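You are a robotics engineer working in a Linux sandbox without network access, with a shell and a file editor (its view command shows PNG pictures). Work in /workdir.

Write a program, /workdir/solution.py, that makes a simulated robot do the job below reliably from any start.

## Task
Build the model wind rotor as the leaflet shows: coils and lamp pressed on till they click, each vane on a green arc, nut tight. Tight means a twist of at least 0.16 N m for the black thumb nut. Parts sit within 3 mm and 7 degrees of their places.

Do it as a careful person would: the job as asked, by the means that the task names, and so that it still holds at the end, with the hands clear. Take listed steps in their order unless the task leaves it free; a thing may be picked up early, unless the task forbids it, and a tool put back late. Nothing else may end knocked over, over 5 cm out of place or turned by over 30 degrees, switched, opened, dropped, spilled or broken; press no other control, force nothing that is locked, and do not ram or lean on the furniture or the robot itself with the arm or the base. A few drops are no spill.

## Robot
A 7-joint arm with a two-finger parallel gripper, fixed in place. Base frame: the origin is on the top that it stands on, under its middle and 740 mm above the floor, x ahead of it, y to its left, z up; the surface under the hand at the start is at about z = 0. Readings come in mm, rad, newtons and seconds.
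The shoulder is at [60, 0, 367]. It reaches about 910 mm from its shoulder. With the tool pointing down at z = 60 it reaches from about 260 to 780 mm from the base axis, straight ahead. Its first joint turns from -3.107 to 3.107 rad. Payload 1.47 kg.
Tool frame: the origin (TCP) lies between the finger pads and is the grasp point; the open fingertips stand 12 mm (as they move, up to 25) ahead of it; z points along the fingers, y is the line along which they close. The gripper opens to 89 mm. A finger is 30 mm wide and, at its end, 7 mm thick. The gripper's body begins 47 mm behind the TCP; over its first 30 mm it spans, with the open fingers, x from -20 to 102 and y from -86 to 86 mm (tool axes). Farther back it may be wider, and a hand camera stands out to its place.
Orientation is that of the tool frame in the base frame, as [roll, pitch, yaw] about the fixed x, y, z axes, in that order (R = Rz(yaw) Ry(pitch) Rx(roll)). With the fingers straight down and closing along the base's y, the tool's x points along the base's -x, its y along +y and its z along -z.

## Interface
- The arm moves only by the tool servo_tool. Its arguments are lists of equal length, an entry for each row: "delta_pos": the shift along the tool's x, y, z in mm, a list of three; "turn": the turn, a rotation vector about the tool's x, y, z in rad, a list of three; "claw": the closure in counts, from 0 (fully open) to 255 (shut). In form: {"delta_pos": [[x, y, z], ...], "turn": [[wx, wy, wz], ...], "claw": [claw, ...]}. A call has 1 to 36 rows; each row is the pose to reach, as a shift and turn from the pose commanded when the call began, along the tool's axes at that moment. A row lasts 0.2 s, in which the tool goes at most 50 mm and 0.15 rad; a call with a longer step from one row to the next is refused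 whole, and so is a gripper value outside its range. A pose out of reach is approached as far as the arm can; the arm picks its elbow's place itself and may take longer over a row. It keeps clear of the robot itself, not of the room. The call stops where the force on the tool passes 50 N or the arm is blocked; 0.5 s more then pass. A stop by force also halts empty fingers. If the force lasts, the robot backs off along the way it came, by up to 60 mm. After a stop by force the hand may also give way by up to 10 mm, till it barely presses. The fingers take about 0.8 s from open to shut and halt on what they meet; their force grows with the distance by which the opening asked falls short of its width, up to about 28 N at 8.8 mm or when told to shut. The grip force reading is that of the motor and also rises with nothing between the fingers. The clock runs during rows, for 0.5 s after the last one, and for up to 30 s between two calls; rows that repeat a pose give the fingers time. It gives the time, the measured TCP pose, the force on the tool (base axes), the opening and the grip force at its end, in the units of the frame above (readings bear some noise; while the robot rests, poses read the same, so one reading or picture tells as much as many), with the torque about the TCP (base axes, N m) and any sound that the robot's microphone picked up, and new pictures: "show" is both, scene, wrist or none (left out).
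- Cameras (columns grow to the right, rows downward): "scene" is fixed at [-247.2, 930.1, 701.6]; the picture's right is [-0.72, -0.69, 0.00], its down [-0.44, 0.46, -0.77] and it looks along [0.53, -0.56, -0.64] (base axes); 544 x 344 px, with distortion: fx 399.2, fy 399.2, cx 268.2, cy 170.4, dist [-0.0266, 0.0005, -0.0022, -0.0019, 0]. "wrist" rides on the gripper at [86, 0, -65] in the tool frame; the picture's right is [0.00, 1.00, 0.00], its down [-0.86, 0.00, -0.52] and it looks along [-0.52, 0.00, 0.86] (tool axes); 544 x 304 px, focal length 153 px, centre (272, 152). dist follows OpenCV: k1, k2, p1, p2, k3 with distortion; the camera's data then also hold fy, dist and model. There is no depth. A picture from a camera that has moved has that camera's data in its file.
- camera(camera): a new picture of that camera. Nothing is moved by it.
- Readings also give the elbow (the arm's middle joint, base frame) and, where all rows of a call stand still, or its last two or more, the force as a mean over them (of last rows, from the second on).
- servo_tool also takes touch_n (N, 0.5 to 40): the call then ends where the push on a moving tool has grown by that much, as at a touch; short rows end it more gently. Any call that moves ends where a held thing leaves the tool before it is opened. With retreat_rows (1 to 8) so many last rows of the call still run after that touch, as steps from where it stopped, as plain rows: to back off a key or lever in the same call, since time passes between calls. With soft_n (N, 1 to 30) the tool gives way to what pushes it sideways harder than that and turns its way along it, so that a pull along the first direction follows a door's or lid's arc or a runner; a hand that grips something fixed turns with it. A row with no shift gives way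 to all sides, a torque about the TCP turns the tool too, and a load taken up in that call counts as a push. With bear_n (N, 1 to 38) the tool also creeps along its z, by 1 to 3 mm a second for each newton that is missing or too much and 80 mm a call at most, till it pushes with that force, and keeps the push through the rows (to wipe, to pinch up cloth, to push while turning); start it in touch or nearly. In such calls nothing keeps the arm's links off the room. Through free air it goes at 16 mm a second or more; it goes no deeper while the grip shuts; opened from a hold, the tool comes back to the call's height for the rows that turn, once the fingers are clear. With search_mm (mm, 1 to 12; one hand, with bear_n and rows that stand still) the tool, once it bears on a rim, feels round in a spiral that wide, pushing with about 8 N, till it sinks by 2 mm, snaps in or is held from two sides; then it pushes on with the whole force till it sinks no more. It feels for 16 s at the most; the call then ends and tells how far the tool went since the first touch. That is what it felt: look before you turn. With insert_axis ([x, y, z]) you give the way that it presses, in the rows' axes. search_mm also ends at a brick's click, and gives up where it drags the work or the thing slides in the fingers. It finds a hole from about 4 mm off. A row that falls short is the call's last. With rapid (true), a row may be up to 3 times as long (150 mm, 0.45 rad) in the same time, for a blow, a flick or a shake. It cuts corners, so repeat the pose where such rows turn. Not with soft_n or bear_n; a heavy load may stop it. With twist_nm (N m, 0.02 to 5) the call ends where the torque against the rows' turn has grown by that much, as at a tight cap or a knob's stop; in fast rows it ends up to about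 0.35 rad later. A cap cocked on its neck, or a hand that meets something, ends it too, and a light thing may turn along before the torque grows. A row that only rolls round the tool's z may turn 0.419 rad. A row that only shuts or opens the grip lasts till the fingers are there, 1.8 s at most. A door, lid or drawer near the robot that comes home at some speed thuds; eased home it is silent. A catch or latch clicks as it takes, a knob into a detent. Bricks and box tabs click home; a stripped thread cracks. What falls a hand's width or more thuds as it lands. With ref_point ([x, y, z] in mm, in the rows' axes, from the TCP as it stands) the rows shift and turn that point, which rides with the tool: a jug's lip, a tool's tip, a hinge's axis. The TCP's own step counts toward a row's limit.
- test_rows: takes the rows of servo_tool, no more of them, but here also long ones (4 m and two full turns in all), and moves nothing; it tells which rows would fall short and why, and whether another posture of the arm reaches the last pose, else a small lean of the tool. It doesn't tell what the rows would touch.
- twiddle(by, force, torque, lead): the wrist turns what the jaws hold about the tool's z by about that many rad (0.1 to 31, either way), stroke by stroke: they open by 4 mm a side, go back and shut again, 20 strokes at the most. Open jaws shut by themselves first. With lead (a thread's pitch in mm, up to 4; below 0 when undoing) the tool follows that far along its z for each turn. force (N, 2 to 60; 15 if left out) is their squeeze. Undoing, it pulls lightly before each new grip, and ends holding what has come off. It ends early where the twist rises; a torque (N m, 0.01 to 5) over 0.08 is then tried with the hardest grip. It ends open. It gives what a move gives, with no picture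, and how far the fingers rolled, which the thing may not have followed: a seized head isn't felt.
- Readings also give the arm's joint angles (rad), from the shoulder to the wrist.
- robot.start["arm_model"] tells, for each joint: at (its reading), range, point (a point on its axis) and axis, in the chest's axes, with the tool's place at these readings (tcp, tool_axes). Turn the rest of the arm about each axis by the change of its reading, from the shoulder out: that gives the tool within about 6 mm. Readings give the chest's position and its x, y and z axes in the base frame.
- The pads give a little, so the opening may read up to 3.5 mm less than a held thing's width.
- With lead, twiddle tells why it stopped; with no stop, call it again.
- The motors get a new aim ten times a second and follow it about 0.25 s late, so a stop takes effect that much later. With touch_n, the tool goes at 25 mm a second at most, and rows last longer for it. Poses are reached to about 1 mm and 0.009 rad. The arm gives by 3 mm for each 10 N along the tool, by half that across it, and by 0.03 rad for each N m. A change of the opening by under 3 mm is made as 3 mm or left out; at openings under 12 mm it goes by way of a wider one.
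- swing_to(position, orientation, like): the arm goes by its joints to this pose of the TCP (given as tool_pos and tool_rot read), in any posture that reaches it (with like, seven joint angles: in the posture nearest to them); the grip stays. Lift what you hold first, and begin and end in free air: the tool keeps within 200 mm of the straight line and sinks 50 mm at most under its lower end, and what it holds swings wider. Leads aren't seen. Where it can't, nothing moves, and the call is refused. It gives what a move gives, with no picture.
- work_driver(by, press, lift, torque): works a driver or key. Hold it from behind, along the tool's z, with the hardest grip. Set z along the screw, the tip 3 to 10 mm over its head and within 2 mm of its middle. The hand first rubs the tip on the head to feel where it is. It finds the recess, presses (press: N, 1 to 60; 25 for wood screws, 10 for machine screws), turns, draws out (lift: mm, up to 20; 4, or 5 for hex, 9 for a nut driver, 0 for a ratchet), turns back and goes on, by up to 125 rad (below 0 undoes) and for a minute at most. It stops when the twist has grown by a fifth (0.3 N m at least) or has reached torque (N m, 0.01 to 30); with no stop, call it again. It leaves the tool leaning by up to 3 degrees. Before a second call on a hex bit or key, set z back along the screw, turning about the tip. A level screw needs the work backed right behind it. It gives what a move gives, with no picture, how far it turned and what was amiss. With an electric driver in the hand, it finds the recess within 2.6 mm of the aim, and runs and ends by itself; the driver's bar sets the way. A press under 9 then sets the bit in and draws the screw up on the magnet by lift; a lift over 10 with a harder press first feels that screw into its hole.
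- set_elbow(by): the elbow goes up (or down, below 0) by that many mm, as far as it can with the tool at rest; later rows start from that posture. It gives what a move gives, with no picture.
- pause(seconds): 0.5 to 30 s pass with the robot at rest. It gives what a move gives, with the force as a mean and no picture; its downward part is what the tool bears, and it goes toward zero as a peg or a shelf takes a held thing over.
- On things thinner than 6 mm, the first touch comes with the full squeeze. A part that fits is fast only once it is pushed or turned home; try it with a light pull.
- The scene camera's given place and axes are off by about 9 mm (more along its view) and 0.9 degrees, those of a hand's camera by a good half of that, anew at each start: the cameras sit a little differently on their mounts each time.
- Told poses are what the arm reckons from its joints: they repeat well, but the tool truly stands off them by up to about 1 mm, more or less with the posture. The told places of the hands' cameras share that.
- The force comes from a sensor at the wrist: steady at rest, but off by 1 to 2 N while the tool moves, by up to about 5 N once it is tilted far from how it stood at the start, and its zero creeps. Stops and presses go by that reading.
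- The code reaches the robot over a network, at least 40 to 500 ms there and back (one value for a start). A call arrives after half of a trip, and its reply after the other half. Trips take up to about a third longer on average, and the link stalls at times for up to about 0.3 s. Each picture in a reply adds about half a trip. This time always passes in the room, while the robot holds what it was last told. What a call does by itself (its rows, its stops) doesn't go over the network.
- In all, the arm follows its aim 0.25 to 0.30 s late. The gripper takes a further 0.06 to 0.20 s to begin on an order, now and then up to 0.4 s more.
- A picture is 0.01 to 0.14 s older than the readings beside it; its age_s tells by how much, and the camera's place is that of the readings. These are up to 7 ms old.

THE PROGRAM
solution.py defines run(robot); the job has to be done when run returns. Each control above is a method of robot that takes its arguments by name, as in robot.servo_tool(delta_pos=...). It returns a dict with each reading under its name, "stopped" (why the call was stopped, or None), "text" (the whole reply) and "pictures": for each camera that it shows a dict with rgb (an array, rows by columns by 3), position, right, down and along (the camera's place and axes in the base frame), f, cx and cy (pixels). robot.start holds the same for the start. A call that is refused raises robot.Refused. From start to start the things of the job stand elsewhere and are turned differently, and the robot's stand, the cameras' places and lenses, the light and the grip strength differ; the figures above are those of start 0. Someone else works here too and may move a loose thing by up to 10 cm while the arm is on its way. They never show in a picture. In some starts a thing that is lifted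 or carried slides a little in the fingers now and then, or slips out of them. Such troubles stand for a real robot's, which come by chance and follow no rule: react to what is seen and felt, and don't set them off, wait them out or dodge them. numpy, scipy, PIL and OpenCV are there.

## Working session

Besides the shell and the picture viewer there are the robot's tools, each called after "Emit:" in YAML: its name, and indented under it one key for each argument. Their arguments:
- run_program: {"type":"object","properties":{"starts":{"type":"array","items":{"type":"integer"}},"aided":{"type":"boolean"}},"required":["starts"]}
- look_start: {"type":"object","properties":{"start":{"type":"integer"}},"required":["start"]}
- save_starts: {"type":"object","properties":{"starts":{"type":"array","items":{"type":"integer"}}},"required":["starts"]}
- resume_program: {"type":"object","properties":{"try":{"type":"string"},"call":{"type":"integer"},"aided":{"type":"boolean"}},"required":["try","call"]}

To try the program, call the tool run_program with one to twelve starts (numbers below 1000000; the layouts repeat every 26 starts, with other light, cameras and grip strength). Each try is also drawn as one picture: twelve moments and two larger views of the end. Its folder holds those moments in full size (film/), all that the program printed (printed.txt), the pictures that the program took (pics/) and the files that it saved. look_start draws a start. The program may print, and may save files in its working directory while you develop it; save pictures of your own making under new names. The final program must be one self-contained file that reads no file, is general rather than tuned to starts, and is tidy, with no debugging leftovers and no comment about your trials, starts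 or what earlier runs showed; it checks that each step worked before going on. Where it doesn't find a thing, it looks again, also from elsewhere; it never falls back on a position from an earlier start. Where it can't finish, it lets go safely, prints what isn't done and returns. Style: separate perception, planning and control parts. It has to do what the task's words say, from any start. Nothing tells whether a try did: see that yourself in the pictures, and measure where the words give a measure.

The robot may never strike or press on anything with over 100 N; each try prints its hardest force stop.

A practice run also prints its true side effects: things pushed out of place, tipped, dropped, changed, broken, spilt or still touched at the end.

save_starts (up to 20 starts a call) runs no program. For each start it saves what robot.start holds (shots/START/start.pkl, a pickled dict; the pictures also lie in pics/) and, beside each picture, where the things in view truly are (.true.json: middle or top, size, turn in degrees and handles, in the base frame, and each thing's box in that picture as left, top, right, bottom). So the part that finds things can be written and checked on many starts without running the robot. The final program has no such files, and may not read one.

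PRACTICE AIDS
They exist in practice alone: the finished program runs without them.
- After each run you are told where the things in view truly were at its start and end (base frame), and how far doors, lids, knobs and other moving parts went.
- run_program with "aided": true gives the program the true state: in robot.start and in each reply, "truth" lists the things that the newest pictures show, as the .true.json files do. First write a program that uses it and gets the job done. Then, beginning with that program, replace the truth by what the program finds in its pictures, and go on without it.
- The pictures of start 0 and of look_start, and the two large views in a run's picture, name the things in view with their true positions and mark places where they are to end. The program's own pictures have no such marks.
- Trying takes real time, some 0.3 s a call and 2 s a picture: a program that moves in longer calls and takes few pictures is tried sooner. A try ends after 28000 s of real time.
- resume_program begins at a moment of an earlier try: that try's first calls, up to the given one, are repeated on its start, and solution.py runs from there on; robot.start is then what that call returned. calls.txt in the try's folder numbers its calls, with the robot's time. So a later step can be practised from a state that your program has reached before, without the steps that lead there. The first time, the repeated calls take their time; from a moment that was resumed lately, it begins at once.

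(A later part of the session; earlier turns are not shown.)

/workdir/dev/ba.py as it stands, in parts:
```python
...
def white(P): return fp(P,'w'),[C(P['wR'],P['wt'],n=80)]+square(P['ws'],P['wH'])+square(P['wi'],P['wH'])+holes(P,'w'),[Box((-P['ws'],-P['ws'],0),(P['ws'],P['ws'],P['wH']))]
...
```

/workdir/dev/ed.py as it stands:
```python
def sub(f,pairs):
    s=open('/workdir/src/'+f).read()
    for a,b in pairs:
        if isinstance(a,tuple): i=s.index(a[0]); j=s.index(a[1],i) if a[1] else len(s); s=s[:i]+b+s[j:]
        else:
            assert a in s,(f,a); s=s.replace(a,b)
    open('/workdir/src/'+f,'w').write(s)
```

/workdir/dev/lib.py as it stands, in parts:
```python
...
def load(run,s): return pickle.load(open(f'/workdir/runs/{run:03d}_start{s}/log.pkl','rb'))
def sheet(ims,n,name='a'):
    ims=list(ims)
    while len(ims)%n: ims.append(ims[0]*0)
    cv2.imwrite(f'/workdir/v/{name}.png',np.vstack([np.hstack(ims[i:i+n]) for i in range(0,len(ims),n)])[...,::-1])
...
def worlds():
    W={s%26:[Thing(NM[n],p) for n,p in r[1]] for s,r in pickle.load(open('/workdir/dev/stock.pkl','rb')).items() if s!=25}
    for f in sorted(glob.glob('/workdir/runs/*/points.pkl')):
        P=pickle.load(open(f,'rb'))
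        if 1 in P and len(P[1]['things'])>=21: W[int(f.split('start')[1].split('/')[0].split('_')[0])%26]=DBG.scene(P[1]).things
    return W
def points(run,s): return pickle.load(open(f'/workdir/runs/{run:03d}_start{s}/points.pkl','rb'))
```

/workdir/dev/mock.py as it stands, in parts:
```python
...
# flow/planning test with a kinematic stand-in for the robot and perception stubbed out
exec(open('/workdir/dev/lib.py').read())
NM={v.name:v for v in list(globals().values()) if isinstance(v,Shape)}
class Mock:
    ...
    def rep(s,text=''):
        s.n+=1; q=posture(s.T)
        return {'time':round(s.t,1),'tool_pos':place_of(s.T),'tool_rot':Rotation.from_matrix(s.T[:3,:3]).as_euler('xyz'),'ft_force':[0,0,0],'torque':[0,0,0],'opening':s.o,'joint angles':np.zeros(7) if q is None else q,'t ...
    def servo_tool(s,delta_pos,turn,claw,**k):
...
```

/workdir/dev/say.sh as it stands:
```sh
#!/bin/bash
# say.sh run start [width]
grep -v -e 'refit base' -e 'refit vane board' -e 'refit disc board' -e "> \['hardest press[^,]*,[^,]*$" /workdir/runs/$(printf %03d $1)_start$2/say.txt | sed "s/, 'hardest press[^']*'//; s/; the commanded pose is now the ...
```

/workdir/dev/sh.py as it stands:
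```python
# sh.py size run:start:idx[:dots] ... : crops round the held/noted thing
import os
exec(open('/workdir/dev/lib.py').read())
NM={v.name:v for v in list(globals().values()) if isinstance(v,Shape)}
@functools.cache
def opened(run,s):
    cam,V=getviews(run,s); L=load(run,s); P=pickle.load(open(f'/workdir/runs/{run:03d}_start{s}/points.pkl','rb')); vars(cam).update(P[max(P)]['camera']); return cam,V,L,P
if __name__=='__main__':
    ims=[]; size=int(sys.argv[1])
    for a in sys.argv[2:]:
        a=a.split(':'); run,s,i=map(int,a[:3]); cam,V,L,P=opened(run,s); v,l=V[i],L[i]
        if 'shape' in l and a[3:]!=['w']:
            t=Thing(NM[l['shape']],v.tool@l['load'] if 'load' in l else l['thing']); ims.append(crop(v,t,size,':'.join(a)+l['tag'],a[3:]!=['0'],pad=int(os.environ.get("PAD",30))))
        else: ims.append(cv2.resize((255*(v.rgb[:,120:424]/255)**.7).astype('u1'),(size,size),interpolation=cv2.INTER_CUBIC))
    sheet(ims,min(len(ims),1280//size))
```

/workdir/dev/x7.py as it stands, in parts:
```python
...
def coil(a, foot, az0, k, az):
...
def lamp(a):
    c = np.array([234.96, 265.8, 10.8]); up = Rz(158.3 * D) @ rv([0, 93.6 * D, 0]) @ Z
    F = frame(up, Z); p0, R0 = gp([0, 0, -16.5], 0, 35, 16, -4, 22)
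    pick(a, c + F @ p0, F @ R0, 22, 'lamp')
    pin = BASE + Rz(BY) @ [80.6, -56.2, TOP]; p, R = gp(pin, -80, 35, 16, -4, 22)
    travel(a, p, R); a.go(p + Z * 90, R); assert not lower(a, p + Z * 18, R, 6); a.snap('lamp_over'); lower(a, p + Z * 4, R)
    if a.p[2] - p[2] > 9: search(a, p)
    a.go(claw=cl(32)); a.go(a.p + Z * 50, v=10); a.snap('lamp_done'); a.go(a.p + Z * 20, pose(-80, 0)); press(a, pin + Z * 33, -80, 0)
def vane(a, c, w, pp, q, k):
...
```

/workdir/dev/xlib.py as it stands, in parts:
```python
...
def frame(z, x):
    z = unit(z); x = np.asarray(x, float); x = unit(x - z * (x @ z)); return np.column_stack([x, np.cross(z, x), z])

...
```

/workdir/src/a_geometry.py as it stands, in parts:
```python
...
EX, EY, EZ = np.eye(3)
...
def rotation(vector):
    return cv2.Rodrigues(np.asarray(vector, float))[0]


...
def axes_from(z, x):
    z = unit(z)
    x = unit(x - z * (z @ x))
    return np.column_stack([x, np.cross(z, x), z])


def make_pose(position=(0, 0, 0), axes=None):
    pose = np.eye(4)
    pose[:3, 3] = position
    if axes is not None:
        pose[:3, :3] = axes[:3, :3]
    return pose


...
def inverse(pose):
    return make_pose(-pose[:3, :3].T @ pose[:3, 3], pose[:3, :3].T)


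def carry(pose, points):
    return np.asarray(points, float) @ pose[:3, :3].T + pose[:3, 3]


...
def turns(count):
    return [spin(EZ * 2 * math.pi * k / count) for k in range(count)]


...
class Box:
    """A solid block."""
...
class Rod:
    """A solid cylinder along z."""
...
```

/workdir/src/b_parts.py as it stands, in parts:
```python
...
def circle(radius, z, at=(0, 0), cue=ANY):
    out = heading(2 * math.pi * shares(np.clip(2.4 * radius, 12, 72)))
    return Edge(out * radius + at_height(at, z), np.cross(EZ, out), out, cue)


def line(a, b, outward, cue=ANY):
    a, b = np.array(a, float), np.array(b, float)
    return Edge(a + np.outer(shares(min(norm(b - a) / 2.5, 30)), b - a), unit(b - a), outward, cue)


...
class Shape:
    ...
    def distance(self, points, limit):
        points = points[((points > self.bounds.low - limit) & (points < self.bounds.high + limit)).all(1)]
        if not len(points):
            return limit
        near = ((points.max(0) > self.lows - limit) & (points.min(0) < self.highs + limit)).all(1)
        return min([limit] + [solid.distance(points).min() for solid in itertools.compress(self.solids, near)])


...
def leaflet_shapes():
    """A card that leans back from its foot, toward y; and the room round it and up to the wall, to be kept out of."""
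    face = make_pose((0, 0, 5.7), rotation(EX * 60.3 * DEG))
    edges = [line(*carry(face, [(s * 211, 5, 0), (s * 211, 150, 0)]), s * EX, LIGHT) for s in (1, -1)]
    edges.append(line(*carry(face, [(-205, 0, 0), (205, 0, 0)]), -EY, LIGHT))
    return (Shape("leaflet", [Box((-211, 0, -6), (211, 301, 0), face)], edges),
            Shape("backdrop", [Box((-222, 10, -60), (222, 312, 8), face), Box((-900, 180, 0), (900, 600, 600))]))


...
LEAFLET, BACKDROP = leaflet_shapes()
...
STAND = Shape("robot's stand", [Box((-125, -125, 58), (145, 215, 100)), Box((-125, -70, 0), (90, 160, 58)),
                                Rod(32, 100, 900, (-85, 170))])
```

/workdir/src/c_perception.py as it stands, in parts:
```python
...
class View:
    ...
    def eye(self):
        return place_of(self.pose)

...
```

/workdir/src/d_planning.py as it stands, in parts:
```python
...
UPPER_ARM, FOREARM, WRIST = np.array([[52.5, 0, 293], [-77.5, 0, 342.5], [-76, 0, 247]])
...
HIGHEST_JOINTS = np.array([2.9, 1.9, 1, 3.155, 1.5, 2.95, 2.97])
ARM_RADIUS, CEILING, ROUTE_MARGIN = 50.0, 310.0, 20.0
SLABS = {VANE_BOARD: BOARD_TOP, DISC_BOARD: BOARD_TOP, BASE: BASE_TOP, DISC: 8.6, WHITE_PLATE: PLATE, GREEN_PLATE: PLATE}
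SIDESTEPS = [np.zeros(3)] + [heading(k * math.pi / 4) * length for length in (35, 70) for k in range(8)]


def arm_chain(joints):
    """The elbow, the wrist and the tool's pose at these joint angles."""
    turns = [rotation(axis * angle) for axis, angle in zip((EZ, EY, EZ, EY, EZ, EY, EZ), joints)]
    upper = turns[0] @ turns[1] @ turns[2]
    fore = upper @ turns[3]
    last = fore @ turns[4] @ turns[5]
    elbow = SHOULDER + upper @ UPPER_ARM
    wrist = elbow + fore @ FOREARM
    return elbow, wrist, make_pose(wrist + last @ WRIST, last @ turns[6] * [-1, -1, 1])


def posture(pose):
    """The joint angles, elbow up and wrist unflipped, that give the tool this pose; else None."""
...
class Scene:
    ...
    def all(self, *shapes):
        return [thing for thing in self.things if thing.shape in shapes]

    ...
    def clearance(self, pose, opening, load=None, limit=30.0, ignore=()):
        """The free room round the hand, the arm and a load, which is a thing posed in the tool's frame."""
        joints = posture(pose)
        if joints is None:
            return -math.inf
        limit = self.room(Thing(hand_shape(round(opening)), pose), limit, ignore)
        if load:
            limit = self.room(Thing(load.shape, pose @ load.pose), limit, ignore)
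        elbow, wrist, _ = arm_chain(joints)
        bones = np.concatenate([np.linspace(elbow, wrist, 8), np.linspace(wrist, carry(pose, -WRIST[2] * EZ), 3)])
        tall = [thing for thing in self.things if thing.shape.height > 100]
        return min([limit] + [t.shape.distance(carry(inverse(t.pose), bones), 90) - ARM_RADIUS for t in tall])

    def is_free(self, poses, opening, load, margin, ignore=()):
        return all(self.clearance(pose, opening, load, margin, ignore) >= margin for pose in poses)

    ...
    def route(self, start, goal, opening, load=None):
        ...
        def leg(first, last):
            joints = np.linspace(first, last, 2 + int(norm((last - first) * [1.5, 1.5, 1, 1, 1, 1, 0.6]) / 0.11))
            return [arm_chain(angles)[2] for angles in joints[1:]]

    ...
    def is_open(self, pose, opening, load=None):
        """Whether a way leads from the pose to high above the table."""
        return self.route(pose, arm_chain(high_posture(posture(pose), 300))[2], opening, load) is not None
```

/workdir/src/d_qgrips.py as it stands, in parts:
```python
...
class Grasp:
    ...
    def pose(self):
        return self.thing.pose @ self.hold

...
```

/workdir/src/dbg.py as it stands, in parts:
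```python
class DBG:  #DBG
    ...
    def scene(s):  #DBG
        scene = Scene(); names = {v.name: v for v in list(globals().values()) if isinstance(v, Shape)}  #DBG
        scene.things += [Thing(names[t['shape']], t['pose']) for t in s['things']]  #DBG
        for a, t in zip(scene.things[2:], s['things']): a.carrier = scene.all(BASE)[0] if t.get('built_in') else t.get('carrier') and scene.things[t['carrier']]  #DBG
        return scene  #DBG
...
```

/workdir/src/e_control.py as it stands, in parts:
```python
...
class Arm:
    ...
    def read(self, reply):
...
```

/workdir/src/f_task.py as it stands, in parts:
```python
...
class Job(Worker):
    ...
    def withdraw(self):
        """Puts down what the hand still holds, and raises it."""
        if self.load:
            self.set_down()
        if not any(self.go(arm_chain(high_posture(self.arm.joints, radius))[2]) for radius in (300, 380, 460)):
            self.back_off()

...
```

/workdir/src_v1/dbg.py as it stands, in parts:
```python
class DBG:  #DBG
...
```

```bash
cd /workdir && cat > /tmp/a.py <<'EOF'
exec(open('/workdir/dev/lib.py').read())
def balls(q):
    e,w,T=arm_chain(q); R=np.eye(3); F=[]
    for ax,a in zip((EZ,EY,EZ,EY,EZ,EY),q): R=R@rotation(ax*a); F.append(R)
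    return np.array([e]+[e+F[3]@(-77.5,0,z) for z in np.linspace(70,342,8)]+[w+F[4]@(0,-50,z) for z in (0,-50,-100)]+[w+F[5]@(-76,0,z) for z in (-30,20,70)])
im=np.zeros((500,700,3),'u1'); px=lambda p:(int(p[1]+450),int(850-p[2]))
for f in sorted(glob.glob('runs/01[3-7]*/points.pkl')):
    P=pickle.load(open(f,'rb'))
    try: lf=[t['pose'] for t in P[max(P)]['things'] if t['shape']=='leaflet'][0]
    except: continue
    for l in pickle.load(open(f.replace('points','log'),'rb')):
        for b in carry(inverse(lf),balls(l['q'])): cv2.circle(im,px(b),45,(90,90,90),-1)
W=worlds()
for s in W:
    st=pickle.load(open(f'shots/{s}/start.pkl','rb')); lf=[t for t in W[s] if t.shape is LEAFLET][0].pose
    for b in carry(inverse(lf),balls(st['joint angles'])): cv2.circle(im,px(b),45,(60,120,60),-1)
for s,ii in ((1,(65,76)),(7,(59,)),(9,(69,))):
    L=load(17,s); lf=DBG.scene(points(17,s)[1]).all(LEAFLET)[0].pose
    for i in ii:
        for b in carry(inverse(lf),balls(L[i]['q'])): cv2.circle(im,px(b),45,(255,0,0),1)
lf=DBG.scene(points(17,5)[1]).all(LEAFLET)[0].pose
q=posture(make_pose((347.3,51.8,213.2),axes_from(np.array([-.57,0,-.82]),np.array([.5,-.8,-.3])))); print(q)
for b in carry(inverse(lf),balls(q)): cv2.circle(im,px(b),45,(0,150,255),1)
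cv2.circle(im,px((0,-143,696)),4,(255,255,0),-1); cv2.line(im,px((0,200,0)),px((0,200,900)),(255,255,0))
for z in range(400,851,50): cv2.putText(im,str(z),px((0,-445,z)),0,.4,(255,255,255))
for y in range(-400,201,100): cv2.putText(im,'|'+str(y),px((0,y,355)),0,.4,(255,255,255))
sheet([im],1)
EOF
python3 /tmp/a.py
```

```text
[0.12 0.08 0.   2.3  0.07 1.36 1.03]
```

View /workdir/v/a.png

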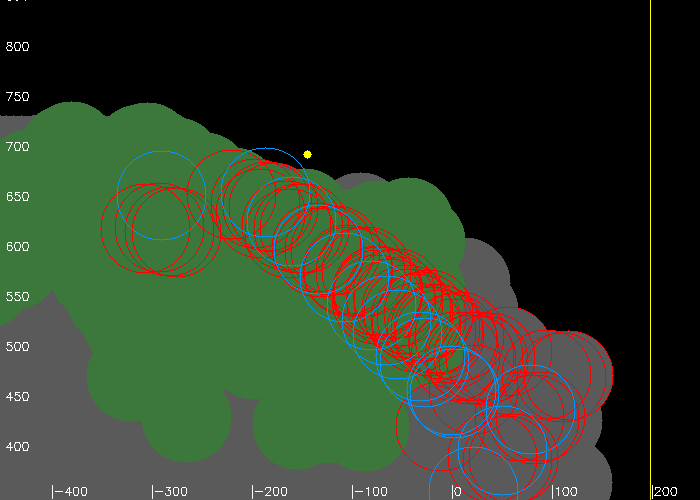

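```bash
cd /workdir
python3 - <<'EOF'
exec(open('dev/ed.py').read())
sub('b_parts.py',[('''and the room round it and up to the wall, to be kept out of."""''','''and the room round it, the wall and its shelf, to be kept out of."""'''),
('Box((-900, 180, 0), (900, 600, 600))]))','Box((-900, 180, 0), (900, 600, 600)),\n                               Box((-900, -165, 672), (900, 600, 900))]))'),
('Rod(32, 100, 900, (-85, 170))])','Rod(32, 100, 900, (-85, 170)), Rod(60, 100, 420, (60, 0))])')])
sub('d_planning.py',[
('ARM_RADIUS, CEILING, ROUTE_MARGIN = 50.0, 310.0, 20.0','''ARM_RADIUS, CEILING, ROUTE_MARGIN = 50.0, 310.0, 20.0
FOREARM_BALLS = np.concatenate([[(0, 30, 0), (0, -30, 0)], np.linspace((-77.5, 0, 70), FOREARM, 8)])
HOUSING_BALLS = np.array([(0, -48, 0), (0, -45, -40), (0, -25, -90)])
WRIST_BALLS = np.array([(-76, 0, -25), (-76, 0, 10), (-38, 0, 0)])'''),
('''    """The elbow, the wrist and the tool's pose at these joint angles."""''','''    """The middles of balls that fill the arm from its elbow on, and the tool's pose, at these joint angles."""'''),
('''    return elbow, wrist, make_pose(''','''    balls = [elbow + FOREARM_BALLS @ fore.T, wrist + HOUSING_BALLS @ (fore @ turns[4]).T, wrist + WRIST_BALLS @ last.T]
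    return np.concatenate(balls), make_pose('''),
(('        elbow, wrist, _ = arm_chain(joints)','    def is_free'),'''        balls, tall = arm_chain(joints)[0], [thing for thing in self.things if thing.pose[2, 3] + thing.shape.height > 100]
        return min([limit] + [thing.shape.distance(carry(inverse(thing.pose), balls), 90) - ARM_RADIUS for thing in tall])

'''),
('arm_chain(angles)[2]','arm_chain(angles)[1]'),('300))[2], opening','300))[1], opening')])
sub('f_task.py',[('radius))[2])','radius))[1])')])
EOF
cat dev/why.py; cat dev/plan.py | head -30; dev/say.sh 17 5 200 | sed -n '1,48p'
```

```text
# why.py points.pkl step shape : why no grasp
exec(open('/workdir/dev/lib.py').read()); import collections
NM={v.name:v for v in list(globals().values()) if isinstance(v,Shape)}
sc=DBG.scene(pickle.load(open(sys.argv[1],'rb'))[int(sys.argv[2])]); sh=NM[sys.argv[3]]
for t in sc.loose(sh):
    print(t.middle,'r',apart(t.middle,SHOULDER),'axis',t.pose[:3,2],'y',t.pose[:3,1],'covered',sc.covers(t))
    for th,grips,goal,sk in [([t],GRIPS[sh],None,13)]+list(detours(sc,[t])):
        G=all_grasps(t,grips,sk); C=collections.Counter(); 
        for g in G:
            r=[DBG.nearest(sc,g.above(d),g.opening,None,[t]) for d in (.7,8,25,50)]; bad=[x for x in r if x=='ik' or x!='ok' and float(x.split()[-1])<.3]
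            C[bad[0].rsplit(' ',1)[0] if bad else 'shut' if taking_effort(sc,g)==math.inf else 'closed' if not sc.is_open(g.above(45),g.opening) else 'OK' if not goal or any(goal.ranked(sc,Thing(sh,inverse(g.grip.pose)),g.grip.width+PLAY)) else 'noplace']+=1
            if C['OK']>3: break
        print(len(G),goal and len(goal.seats),dict(C))
# plan.py layout... : top view of the mock worlds
exec(open('/workdir/dev/mock.py').read().split("if __name__")[0])
def draw(things,centre=None,span=1500,size=420,label=''):
    im=np.full((size,size,3),255,'u1'); c=np.array([300,0]) if centre is None else np.array(centre[:2]); k=size/span
    px=lambda p:np.round((np.atleast_2d(p)[:,1::-1]-c[::-1])*-k+size/2).astype('i4')
    col={VANE:(0,160,90),LAMP:(230,190,0),COIL:(170,80,20),BASE:(90,100,130),VANE_BOARD:(230,205,160),DISC_BOARD:(230,215,190),STAND:(170,170,170),LEAFLET:(200,200,255),GREEN_PLATE:(0,120,60),COLLAR:(220,0,0)}
    for t in sorted(things,key=lambda t:-t.shape.size):
        if t.shape in (TABLE,BACKDROP): continue
        for so in t.shape.solids:
            h=cv2.convexHull(px(carry(t.pose,so.skeleton())[:,:2])); cv2.fillConvexPoly(im,h,col.get(t.shape,(120,120,120))); cv2.polylines(im,[h],True,(0,0,0) if span<700 else col.get(t.shape,(0,0,0)))
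    for r in 300,500,700: cv2.circle(im,tuple(map(int,px(SHOULDER[:2])[0])),int(r*k),(255,0,255))
    cv2.putText(im,label,(2,14),0,.5,(0,0,0)); return im
if __name__=='__main__':
    ims=[]
    for a in sys.argv[1:]:
        s=int(a.split(':')[0]); n=a.split(':')[1:]
        ims.append(draw(W[s],np.mean([t.middle for t in W[s] if t.shape.name==n[0]],0),int(n[1]),label=a) if n else draw(W[s],label=a))
    sheet(ims,3)
0 #-1 ===== -1 survey
28 #10 stock [1.4 -4.8 5.1 0 0 0 ] [('whi', [60, 8, 6]), ('mag', [33, 3, 1]), ('van', [69, 68, 67, 55]), ('lam', [49]), ('lam', [50, 5, 5, 4, 4, 4, 3, 3]), ('coi', [44, 40, 40, 36, 35, 6, 4, 4, 4, 4, 
74 #14 calibrated [0.5 -4.3 4.7] [0.4 0.3 0.2] [0.6 0.7 0.6 0.6]
89 #17 base [298.6 40.3 -0 ] 94.06 0.63 ERR[-0.4 0.3 0.5] yaw 0.1 tilt 0
99 #19 inspect spacer tube -> spacer tube 0.34 [377.5 -327.4 41.5] [0.4 1.7 -0 ] level ERR[-0.5 -0.4 0.5] tilt 0
113 #22 candidates [(([471., -223., 9]), L, (0.43)), (([378., -328., 42]), U, (0.42)), (([378., -328., 42]), U, (0.42)), (([460., -238., 35]), U, (0.25)), (([267., -63., 9]), L, (0.23))]
134 #24 inspect spacer tube -> spacer tube 0.12 [462.6 -224 34.7] [-8.2 -1.4 25.9]  ERR[84.6 103 -6.3] tilt 0
143 #26 inspect spacer tube -> spacer tube 0.34 [376.9 -327.7 41.5] [-0.9 0.5 0 ] level ERR[-1.1 -0.7 0.5] tilt 0
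149 #28 inspect spacer tube -> spacer tube 0.13 [460.2 -233.1 35.5] [-0.1 5.1 -0 ] level ERR[82.2 93.9 -5.5] tilt 0
178 #38 candidates [(([243., 358., 15]), L, (0.62)), (([242., 359., 15]), L, (0.61)), (([264., 365., 15]), L, (0.54)), (([405., 246., 15]), L, (0.5)), (([404., 247., 15]), L, (0.49))]
217 #40 inspect spacer tube -> spacer tube 0.7 [245.4 348.3 11.8] [2.8 -10 -3 ]  ERR[-132.6 675.3 -29.2] tilt 0
217 #40 ===== 0 clear
229 #42 inspect thumb nut -> thumb nut 0.53 [179.4 103.2 7.5] [-0.8 0.6 -0 ] level ERR[0.4 0.2 -0.5] tilt 0
238 #43 pre 0.36 ERR[0.5 0.3 -0.5] tilt 0 [0.6 -0 0 3 0.2 0.5 0.1] cost 0.33 0.33
245 #43 gripped 27.9 [-0.8 -0.2 -0.1] [-0.1 0.6 -0.5]
258 #44 load [67, 54, 53, 51] [-0 -0.1 0.1] [0 -0 0] 
264 #44 sink -3 False [-0.3 -0.4 0.2] [-0.1 -0.8 0.8]
267 #44 ===== 1 lamp
283 #46 inspect lamp -> lamp 0.5 [257.2 234 16.3] [0.4 1.2 -1.8]  ERR[-0.8 -0 0.3] tilt 94
291 #47 pre 0.51 ERR[-0.7 0.1 0.9] tilt 94 [0.9 0.5 0 2.1 -0.1 1.2 -0.1] cost 0.52 0.52
301 #47 gripped 20.4 [-1.3 0.3 -1.7] [-0.3 1.4 0 ]
308 #47 swing refused it found no way there; nothing moved [1.2 0.1 0 2.7 0.6 0 0.3] [1.4 0.5 0 3 1.3 -1 0.4]
313 #47 row 1 (row 1: the arm would meet the robot's body; short by 4.0 mm and 0.0 rad; another posture of the arm reaches the last pose) [1.3 1 0 2.8 1.1 -1.1 0.7]
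313 #47 swing refused it found no way there; nothing moved [1.2 0.5 0.1 3 1.3 -1.1 0.4] [1.2 0.1 0 2.7 0.6 0.1 1.1]
327 #48 load [50, 53, 51, 51] [0.7 -0.1 7.9] [-0 0.7 0 ] ERR[-0.1 0.8 7.5] tilt 0
327 #48 descent not free ['h-base 2.3', 'h-base 0.9', 'h-base -0.5', 'h-base -1.9', 'h-base -3.3', 'h-base -4.7']
329 #49 load [66, 56, 57, 44] [-0 0.1 0 ] [0 0 -0] ERR[-0 1 7.2] tilt 1
329 #49 descent not free ['h-base 2.3', 'h-base 0.9', 'h-base -0.5', 'h-base -1.9', 'h-base -3.3', 'h-base -4.7']
332 #50 load [92, 75, 72, 74] [-0 0.1 0 ] [0 0 -0] ERR[0 1.4 8.1] tilt 1
332 #50 descent not free ['h-base 2.3', 'h-base 0.9', 'h-base -0.5', 'h-base -1.9', 'h-base -3.3', 'h-base -4.7']
339 #51 load [70, 57, 56, 56] [0 -0 0] [-0 0 0] ERR[-0.7 0.8 7.6] tilt 1
339 #51 descent not free ['h-base 2.3', 'h-base 0.9', 'h-base -0.5', 'h-base -1.9', 'h-base -3.3', 'h-base -4.7']
339 #51 SETBACK there is no way to the lamp's place
341 #52 load [61, 47, 46, 45] [0 -0 0] [-0 -0 -0] ERR[-0.7 2 8 ] tilt 1
350 #54 SETBACK there is no way to the lamp's place
352 #55 load [49, 62, 54, 59] [-0.9 0.1 -5.4] [-0 1.1 -0 ] ERR[1.9 -0 1.6] tilt 54
365 #56 load [75, 68, 68, 66] [-0 -0.2 0 ] [0 0 -0] ERR[0.5 0.4 2.7] tilt 2
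372 #56 sink -3 False [-0.5 0.8 5.3] [-0.6 1.7 -0.3]
393 #60 inspect lamp -> lamp 0.45 [-11 336.8 16 ] [-1 1.8 0 ] level ERR[-1 0.8 -1 ] tilt 0
401 #61 pre 0.27 ERR[-1 0.8 -1 ] tilt 0 [1.8 0.4 -0 2.4 -0 0.7 -0 ] cost 0.1 0.1
410 #61 gripped 21.6 [0.1 0.5 0.7] [0.2 0.8 -0.3]
420 #62 load [44, 39, 38, 37] [-0 0.1 -0 ] [-0 -0 -0] ERR[0.1 0.5 -1.1] tilt 0
424 #62 sink 4.5 True [0.6 -0.1 4.5] [-0.2 1.3 -0.4]
441 #62 > ['heard: snap']
441 #62 press [0.6 0.2 -2 ] [0.8 -0.8 10.1] -0.94
442 #62 ===== 2 coil
451 #64 inspect coil -> coil 0.59 [148 300.4 15 ] [-0.3 -0.3 -0 ] level ERR[-0 0.4 0 ] tilt 0
463 #66 inspect coil -> thumb nut 0.5 [14.1 245.2 -0.7] [3.2 -1.4 -9.7]  ERR[-5.9 570.2 -8.7] tilt 0
```

```bash
cd /workdir && PAD=14 python3 dev/sh.py 256 17:5:48 17:5:48:0 17:11:27 17:11:27:0 17:12:23 17:12:23:0 17:12:22 17:1:27 17:3:23 17:5:62 17:5:18 17:5:19 17:5:66 17:5:66:0 17:5:64; dev/say.sh 17 13 200 | sed -n '1,200p' | grep -v "descent not\|leant" | cut -c1-170 | head -100
```

```text
0 #-1 ===== -1 survey
23 #10 stock [-3 -2.2 -1.6 -0 0 -0 ] [('whi', [79, 8, 4]), ('mag', [65, 5, 4]), ('van', [65, 57, 55, 51]), ('lam', [40]), ('lam', [45, 9, 8, 8, 7, 6, 4, 3]), ('coi', [65,
68 #14 calibrated [-2.5 -0.3 1.3] [-0.3 1.1 -0.8] [0.9 0.8 0.2 0.2]
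81 #17 base [304 81.8 0 ] 172.88 0.49 ERR[-2 6.8 0.5] yaw 1.9 tilt 0
90 #19 inspect spacer tube -> spacer tube 0.56 [432.5 -309.7 22.9] [-3.7 -5 -12.6]  ERR[1.5 -0.7 -12.1] tilt 0
90 #19 ===== 0 clear
90 #19 ===== 1 lamp
105 #21 inspect lamp -> lamp 0.29 [433.6 343.4 35.2] [2.5 3.5 16.6]  ERR[-4.4 9.4 19.2] tilt 94
114 #24 candidates [(([437., 334., -6]), L, (0.63)), (([193., 327., 16]), L, (0.59)), (([508., 155., 10]), L, (0.47)), (([439., 327., 22]), U, (0.4)), (([302., 403., 16])
134 #26 inspect lamp -> lamp 0.48 [438 335 6.7] [0.9 1 12.6]  ERR[-0 1 -9.3] tilt 94
134 #26 SETBACK a part was not where it had been
142 #28 round vane 1 0.89 [6.7 -0.7 -0.3] ERR[4.6 4.7 1.9] yaw 0.9 tilt 90
142 #28 round vane 1 0.6 [0.8 -2.3 -6 ] ERR[-6 1.8 -5.9] yaw -1.0 tilt 90
142 #28 round vane 2 0.62 [-1.4 -1.4 -11.5] ERR[-6.4 1.9 -12.3] yaw 2.0 tilt 90
142 #28 round thumb nut 2 0.5 [7.9 -1.7 -0 ] 
142 #28 round lamp 2 0.62 [1.3 -4.7 -12.5] ERR[1.3 -3.7 -17.8] tilt 94
148 #30 inspect lamp -> lamp 0.5 [436.4 335.2 3.8] [-2.9 4.9 -9.6]  ERR[-1.6 1.2 -12.2] tilt 94
157 #31 pre 0.62 ERR[0.4 2.3 -3.7] tilt 94 [0.7 0.5 -0 2.1 0.1 0.4 -1.1] cost 0.67 0.67
162 #31 touched [-0.6 0.6 3.8] [-0.3 0 -0.4]
162 #31 SETBACK the fingers met something on their way to the lamp
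169 #33 round vane 2 0.6 [5.6 -9.9 -14.2] ERR[3.5 -4.4 -12 ] yaw 1.4 tilt 90
169 #33 round vane 1 0.67 [1.4 2.5 -8.2] ERR[-5.4 6.5 -8.1] yaw -2.9 tilt 90
169 #33 round thumb nut 2 0.49 [0.3 -3.1 -0 ] 
169 #33 round lamp 2 0.62 [-1.4 -2.9 -15 ] ERR[-1 -0.6 -18.7] tilt 94
176 #35 inspect lamp -> lamp 0.52 [436.9 334.6 4.1] [-0.1 1.2 -8.6]  ERR[-1.1 0.6 -11.9] tilt 94
179 #36 pre 0.66 ERR[-0.4 1.1 -9.6] tilt 94 [-0.1 0.7 0.7 2.3 0.5 0.2 -1.7] cost 0.87 0.87
183 #36 touched [-0.3 0.6 4.3] [-0.4 0.6 0 ]
183 #36 SETBACK the fingers met something on their way to the lamp
191 #38 round vane 2 0.64 [0.6 1.8 -16.3] ERR[4.1 -2.6 -12.1] yaw 0.2 tilt 90
191 #38 round thumb nut 2 0.49 [-1.2 2.2 -0 ] 
191 #38 round lamp 2 0.63 [-1 -0.6 -11.2] ERR[-1.5 0.5 -20.8] tilt 94
197 #40 inspect lamp -> lamp 0.49 [437.3 334.7 4.9] [0.7 0.2 -8.1]  ERR[-0.7 0.7 -11.1] tilt 94
207 #41 pre 0.41 ERR[0.1 1.4 -7.4] tilt 94 [0.6 0.5 -0 2.2 1.3 0.6 -2.3] cost 1.2 1.2
214 #41 touched [0.7 -0.4 1.2] [-0.4 0.7 0.2]
216 #41 gripped 20.5 [-1.3 -0.1 1.4] [-0.6 0.8 -0.5]
226 #42 load [59, 66, 80, 78] [3 -0.4 -2.3] [0 -7.5 0 ] ERR[-3.9 -2.9 -3 ] tilt 7
228 #43 load [94, 75, 66, 65] [0 -0 0] [0 -0 0] ERR[-3.7 -4.4 -2.7] tilt 0
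233 #44 load [92, 78, 72, 78] [0 0 0] [0 0 -0] ERR[-5.2 -1.5 -2.7] tilt 1
238 #45 load [85, 75, 60, 73] [0 -0 0] [-0 -0 -0] ERR[-1.9 -5.3 -2.2] tilt 0
244 #46 load [90, 81, 68, 66] [0 -0 -0] [0 0 -0] ERR[-0.3 -4.6 -2.5] tilt 0
244 #46 SETBACK there is no way to the lamp's place
245 #47 load [96, 80, 66, 65] [0 -0 0] [0 0 -0] ERR[-0.1 -4.7 -2.6] tilt 0
256 #49 SETBACK there is no way to the lamp's place
258 #50 load [78, 64, 59, 54] [-0 -0.1 0 ] [0 -0 0] ERR[-0.6 -0.5 -6.1] tilt 62
264 #51 load [69, 60, 56, 56] [0 0 0] [0 0 -0] ERR[0.3 2.7 -4.7] tilt 90
267 #51 sink -3 True [0.1 -0.1 -2.7] [-0.3 0.3 -0.2]
289 #55 inspect lamp -> lamp 0.54 [108.6 511.9 0.8] [-1.4 -3.1 -9.4]  ERR[-1.4 0.9 -9.2] tilt 94
294 #56 pre 0.4 ERR[0.2 1.8 -5.2] tilt 94 [1.4 0.7 0 2.5 -0.1 -0.9 -0.1] cost 0.37 0.37
300 #56 touched [0.1 -0.3 2.8] [-0.7 0.3 -0.2]
302 #56 gripped 20.5 [-2.4 -0.2 2.8] [-0.6 0.5 0.3]
312 #57 load [41, 50, 49, 49] [5.5 0 -1.3] [-0 2.7 0 ] ERR[-0.4 0.1 -2.1] tilt 7
315 #57 sink 4.5 False [-0.2 -0.2 9.5] [-0.5 0.7 -0.2]
322 #57 > ['went: [1.2, -2.3, -8.8]' SANK]
322 #57 search [1.1 -3.2 1.2] [-0.3 0.3 -0.6]
333 #57 > ['heard: snap']
333 #57 press [0.1 0.6 -0.6] [-0.3 -0.4 0.3] -0.94
335 #57 ===== 2 coil
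343 #59 inspect coil -> thumb nut 0.66 [98.6 333.8 -4.7] [5.2 -2 -13.7]  
365 #69 candidates [(([424., 250., 13]), L, (0.64)), (([477., -51., 13]), L, (0.54)), (([11., 470., 13]), L, (0.54)), (([11., 475., 9]), U, (0.54)), (([73., 447., 13]), L
402 #71 inspect coil -> coil 0.35 [422.9 253.9 13.3] [-1.6 3.8 0.4]  ERR[226.9 -40.1 4.3] tilt 0
411 #73 inspect coil -> coil 0.5 [481.5 -50.1 0.9] [4.6 1 -12 ]  ERR[285.5 -344.1 -8.1] tilt 0
411 #73 SETBACK a part was not where it had been
417 #75 round coil 2 0.63 [-0.2 1.1 -3.7] ERR[285.3 -342.9 1.2] tilt 0
426 #77 inspect coil -> thumb nut 0.65 [69.6 450.8 -6.3] [5.3 -0.1 -15.3]  
426 #77 round coil 1 0.35 [-1 0.6 0 ] ERR[-5.6 0.5 -0 ] tilt 0
446 #87 candidates [(([331., 339., 13]), U, (0.6)), (([64., 452., 7]), U, (0.56)), (([291., 398., 20]), L, (0.54)), (([393., -104., 19]), U, (0.52)), (([356., -237., 22])
484 #89 inspect thumb nut -> thumb nut 0.63 [335 335 -4.5] [4.3 -4.4 -18 ]  
484 #89 round coil 2 0.3 [1.8 1.8 -0 ] ERR[144.4 44.1 6 ] tilt 0
484 #89 SETBACK a part was not where it had been
492 #91 round vane 1 0.68 [6.9 1.2 -4.5] ERR[0.5 3.1 -4.6] yaw 2.1 tilt 90
492 #91 round coil 2 0.33 [-0 0.2 0 ] ERR[142.6 42.6 6 ] tilt 0
501 #93 inspect coil -> thumb nut 0.67 [8 476.2 -6 ] [5.6 0.3 -15 ]  
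501 #93 round thumb nut 2 0.47 [9.5 -1.9 -11.5] 
523 #103 candidates [(([493., 161., 14]), L, (0.59)), (([9., 473., 7]), U, (0.55)), (([9., 473., 7]), U, (0.55)), (([474., 327., 14]), L, (0.55)), (([474., 323., 14]), L,
565 #105 inspect thumb nut -> thumb nut 0.47 [496.1 163.1 14.9] [3.3 1.7 0.5]  
565 #105 round vane 2 0.5 [-0.7 3.5 -7.6] ERR[3.4 0.9 -0.4] yaw 0.6 tilt 90
565 #105 SETBACK a part was not where it had been
572 #107 round vane 2 0.59 [-3.4 -1.6 -17.8] ERR[0 -0.7 -15.6] yaw 0.2 tilt 90
578 #109 inspect coil -> thumb nut 0.45 [339.6 335.8 13.5] [1 -0.6 -1.5] level 
587 #112 candidates [(([507., 34., 13]), L, (0.49)), (([505., 461., 13]), L, (0.43)), (([322., -162., 15]), U, (0.35)), (([443., 257., 13]), L, (0.29)), (([455., 201., 13
598 #114 inspect coil -> coil 0.42 [507.8 34.1 13.8] [1 -0.3 0.9]  ERR[311.8 -259.9 4.8] tilt 0
598 #114 round coil 2 0.48 [0.7 -4.4 -8.2] ERR[286 -347.3 -4.2] tilt 0
598 #114 SETBACK a part was not where it had been
605 #116 round green plate 1 0.85 [2.3 -3.2 -0 ] ERR[6.1 -0.2 -0 ] yaw 0.8 tilt 0
605 #116 round coil 2 0.5 [-0.2 -9.8 -34.7] ERR[285.8 -357.1 -29 ] tilt 0
613 #118 inspect coil -> thumb nut 0.68 [196.3 292.6 -5.7] [4.5 -2.9 -14.7]  
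626 #121 candidates [(([200., 293., 9]), U, (0.58)), (([203., 293., 13]), L, (0.54)), (([201., 288., 13]), L, (0.52)), (([200., 317., 19]), L, (0.42)), (([319., -152., 15
636 #123 inspect coil -> thumb nut 0.58 [195.7 292.8 -5.4] [-4 -0.3 -14.4] level 
641 #125 inspect coil -> coil 0.46 [202.8 315.8 31.5] [2.9 -1.2 12.6]  ERR[6.8 21.8 22.5] tilt 0
641 #125 SETBACK a part was not where it had been
648 #127 round thumb nut 2 0.34 [2.4 -0.2 9 ] 
648 #127 round coil 2 0.6 [-5.3 -0.8 -5.9] ERR[-4.7 -2 -18.2] tilt 0
648 #127 round coil 2 0.35 [0.8 0.5 13.1] ERR[7.6 22.3 35.5] tilt 0
654 #129 inspect coil -> coil 0.52 [197.8 305.6 13.7] [-5 -10.2 -17.7]  ERR[1.8 11.6 4.7] tilt 0
661 #130 pre 0.32 ERR[1.5 11.5 4.4] tilt 0 [0.4 0.7 -0 2.8 -1.1 -0.9 -0.1] cost 0.43 0.2
666 #130 touched [-0.8 -0.2 8.6] [-0.2 0.6 -1 ]
666 #130 SETBACK the fingers met something on their way to the coil
675 #132 round vane 1 0.83 [1.3 2.7 -3.3] ERR[-5 4.7 -3.4] yaw -0.4 tilt 90
675 #132 round coil 1 0.84 [3.9 4.3 14.7] ERR[-0.8 2.3 -3.4] tilt 0
675 #132 round thumb nut 1 0.76 [-8.9 3.5 -0 ] 
```

View /workdir/v/a.png

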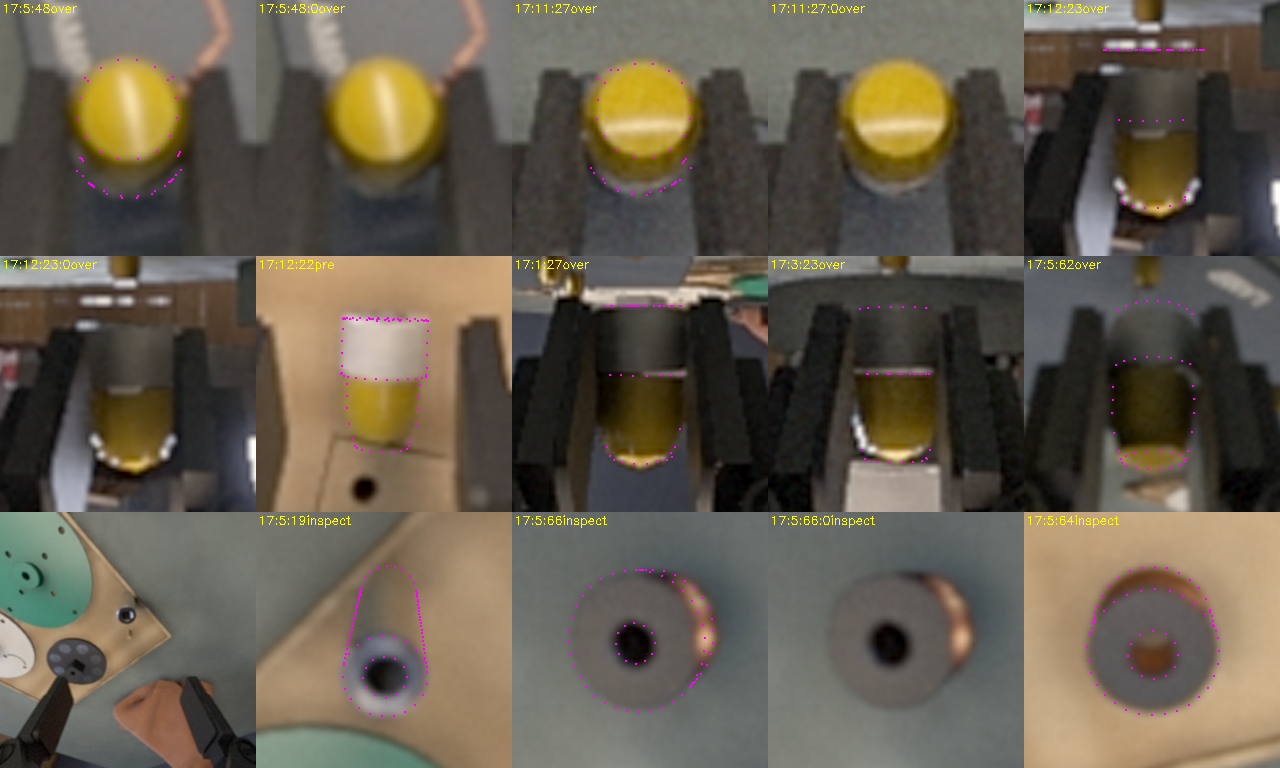

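```bash
cd /workdir
python3 dev/sh.py 320 17:13:11 17:13:12 17:13:13 17:13:14 17:11:15 17:11:16 17:11:17 17:11:3; grep -h -e calibrated -e ' base \[' runs/01[347]*/say.txt | cut -c1-130
```

```text
69.2 #14 calibrated [-2.7 6.1 -5.5] [-0. 0.2 0.5] [0.6 0.7 0.7 0.7]
82.4 #17 base [356.9 14.5 -0. ] -92.36 0.7 ERR[-1.1 -0.5 0.5] yaw -0.4 tilt 0
66.2 #14 calibrated [1.9 2.2 9.4] [ 0.1 -0.1 0.1] [0.8 0.8 0.8 0.7]
79.4 #17 base [309.6 13.1 -0. ] 60.24 0.81 ERR[0.6 0.1 0.5] yaw 0.2 tilt 0
64.7 #14 calibrated [-0.8 1.2 -3.6] [-0. -0. -0.6] [0.8 0.8 0.7 0.8]
73.3 #17 base [349.9 31.8 -0. ] -85.28 0.84 ERR[-0.1 0.8 0.5] yaw -0.3 tilt 0
56.9 #14 calibrated [ 0.6 6.4 -11.7] [ 0.1 0.2 -0.5] [0.8 0.8 0.8 0.8]
64.3 #17 base [ 260.9 -327. 0. ] 54.66 0.81 ERR[-0.1 -0. 0.5] yaw 0.7 tilt 0
76.6 #14 calibrated [-2.1 -6. 4.3] [-0.1 -0.2 -0.1] [0.8 0.8 0.8 0.8]
91.4 #17 base [257.6 55.5 0. ] 156.78 0.82 ERR[ 0.6 -0.5 0.5] yaw -0.2 tilt 0
77.0 #14 calibrated [-2.7 6.1 -5.4] [-0. 0.2 0.5] [0.6 0.7 0.7 0.7]
91.2 #17 base [356.9 14.6 0. ] -92.32 0.69 ERR[-1.1 -0.4 0.5] yaw -0.3 tilt 0
69.3 #14 calibrated [-0.8 1.3 -3.6] [-0. -0. -0.6] [0.8 0.8 0.8 0.8]
78.4 #17 base [350. 31.8 -0. ] -85.26 0.83 ERR[-0. 0.8 0.5] yaw -0.3 tilt 0
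62.4 #14 calibrated [ 0.7 6.5 -11.6] [ 0.1 0.2 -0.5] [0.9 0.8 0.8 0.8]
70.0 #17 base [ 261. -327.1 0. ] 54.51 0.82 ERR[ 0. -0.1 0.5] yaw 0.5 tilt 0
84.8 #14 calibrated [ 0.2 -3.5 4.5] [ 0. -0.4 -0.4] [0.8 0.8 0.8 0.7]
98.2 #17 base [375. 81. -0.] -88.8 0.82 ERR[ 1. -0. 0.5] yaw 0.2 tilt 0
80.0 #14 calibrated [ 8.1 -1.8 2.6] [ 0. -0.1 -0.1] [0.8 0.8 0.8 0.8]
94.2 #17 base [401.5 -28.1 0. ] -17.83 0.87 ERR[ 0.5 -0.1 0.5] yaw 0.2 tilt 0
62.2 #14 calibrated [ 2.9 -0.6 3.4] [-0.4 -0.3 -0. ] [0.8 0.8 0.8 0.8]
73.8 #17 base [309.4 13.3 -0. ] 60.12 0.81 ERR[0.4 0.3 0.5] yaw 0.1 tilt 0
78.7 #14 calibrated [-2.9 0.6 -1.8] [ 0.5 -0.3 -0.1] [0.7 0.8 0.8 0.8]
89.3 #17 base [ 313.1 -180.4 0. ] 26.74 0.79 ERR[ 0.1 -0.4 0.5] yaw 179.7 tilt 0
81.0 #14 calibrated [ 9.3 6.7 -0.8] [-0.5 0.3 -0. ] [0.7 0.8 0.8 0.7]
95.2 #17 base [345.8 131.4 -0. ] -84.32 0.83 ERR[-0.2 -0.6 0.5] yaw -0.3 tilt 0
68.9 #14 calibrated [-2.5 -0.3 1.3] [-0.3 1.1 -0.8] [0.9 0.8 0.2 0.2]
81.7 #17 base [304. 81.8 0. ] 172.88 0.49 ERR[-2. 6.8 0.5] yaw 1.9 tilt 0
68.5 #14 calibrated [3.7 0.3 2.8] [ 0.3 -0. -0.6] [0.8 0.8 0.7 0.7]
79.9 #17 base [350.2 32. 0. ] -85.22 0.84 ERR[0.2 1. 0.5] yaw -0.2 tilt 0
74.3 #14 calibrated [ 0.5 -4.3 4.7] [0.4 0.3 0.2] [0.6 0.7 0.6 0.6]
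89.3 #17 base [298.6 40.3 -0. ] 94.06 0.63 ERR[-0.4 0.3 0.5] yaw 0.1 tilt 0
81.2 #14 calibrated [0.3 1. 0.7] [-0.7 0.2 -0.1] [0.7 0.8 0.8 0.8]
95.5 #17 base [300.2 86.2 0. ] -108.69 0.81 ERR[0.2 0.2 0.5] yaw 0.3 tilt 0
65.0 #14 calibrated [ 3.4 -4. -2.8] [-0.1 -0.3 0. ] [0.7 0.7 0.7 0.7]
75.0 #17 base [345.4 56.9 -0. ] 48.57 0.74 ERR[-0.5 -0.1 0.5] yaw 0.6 tilt 0
```

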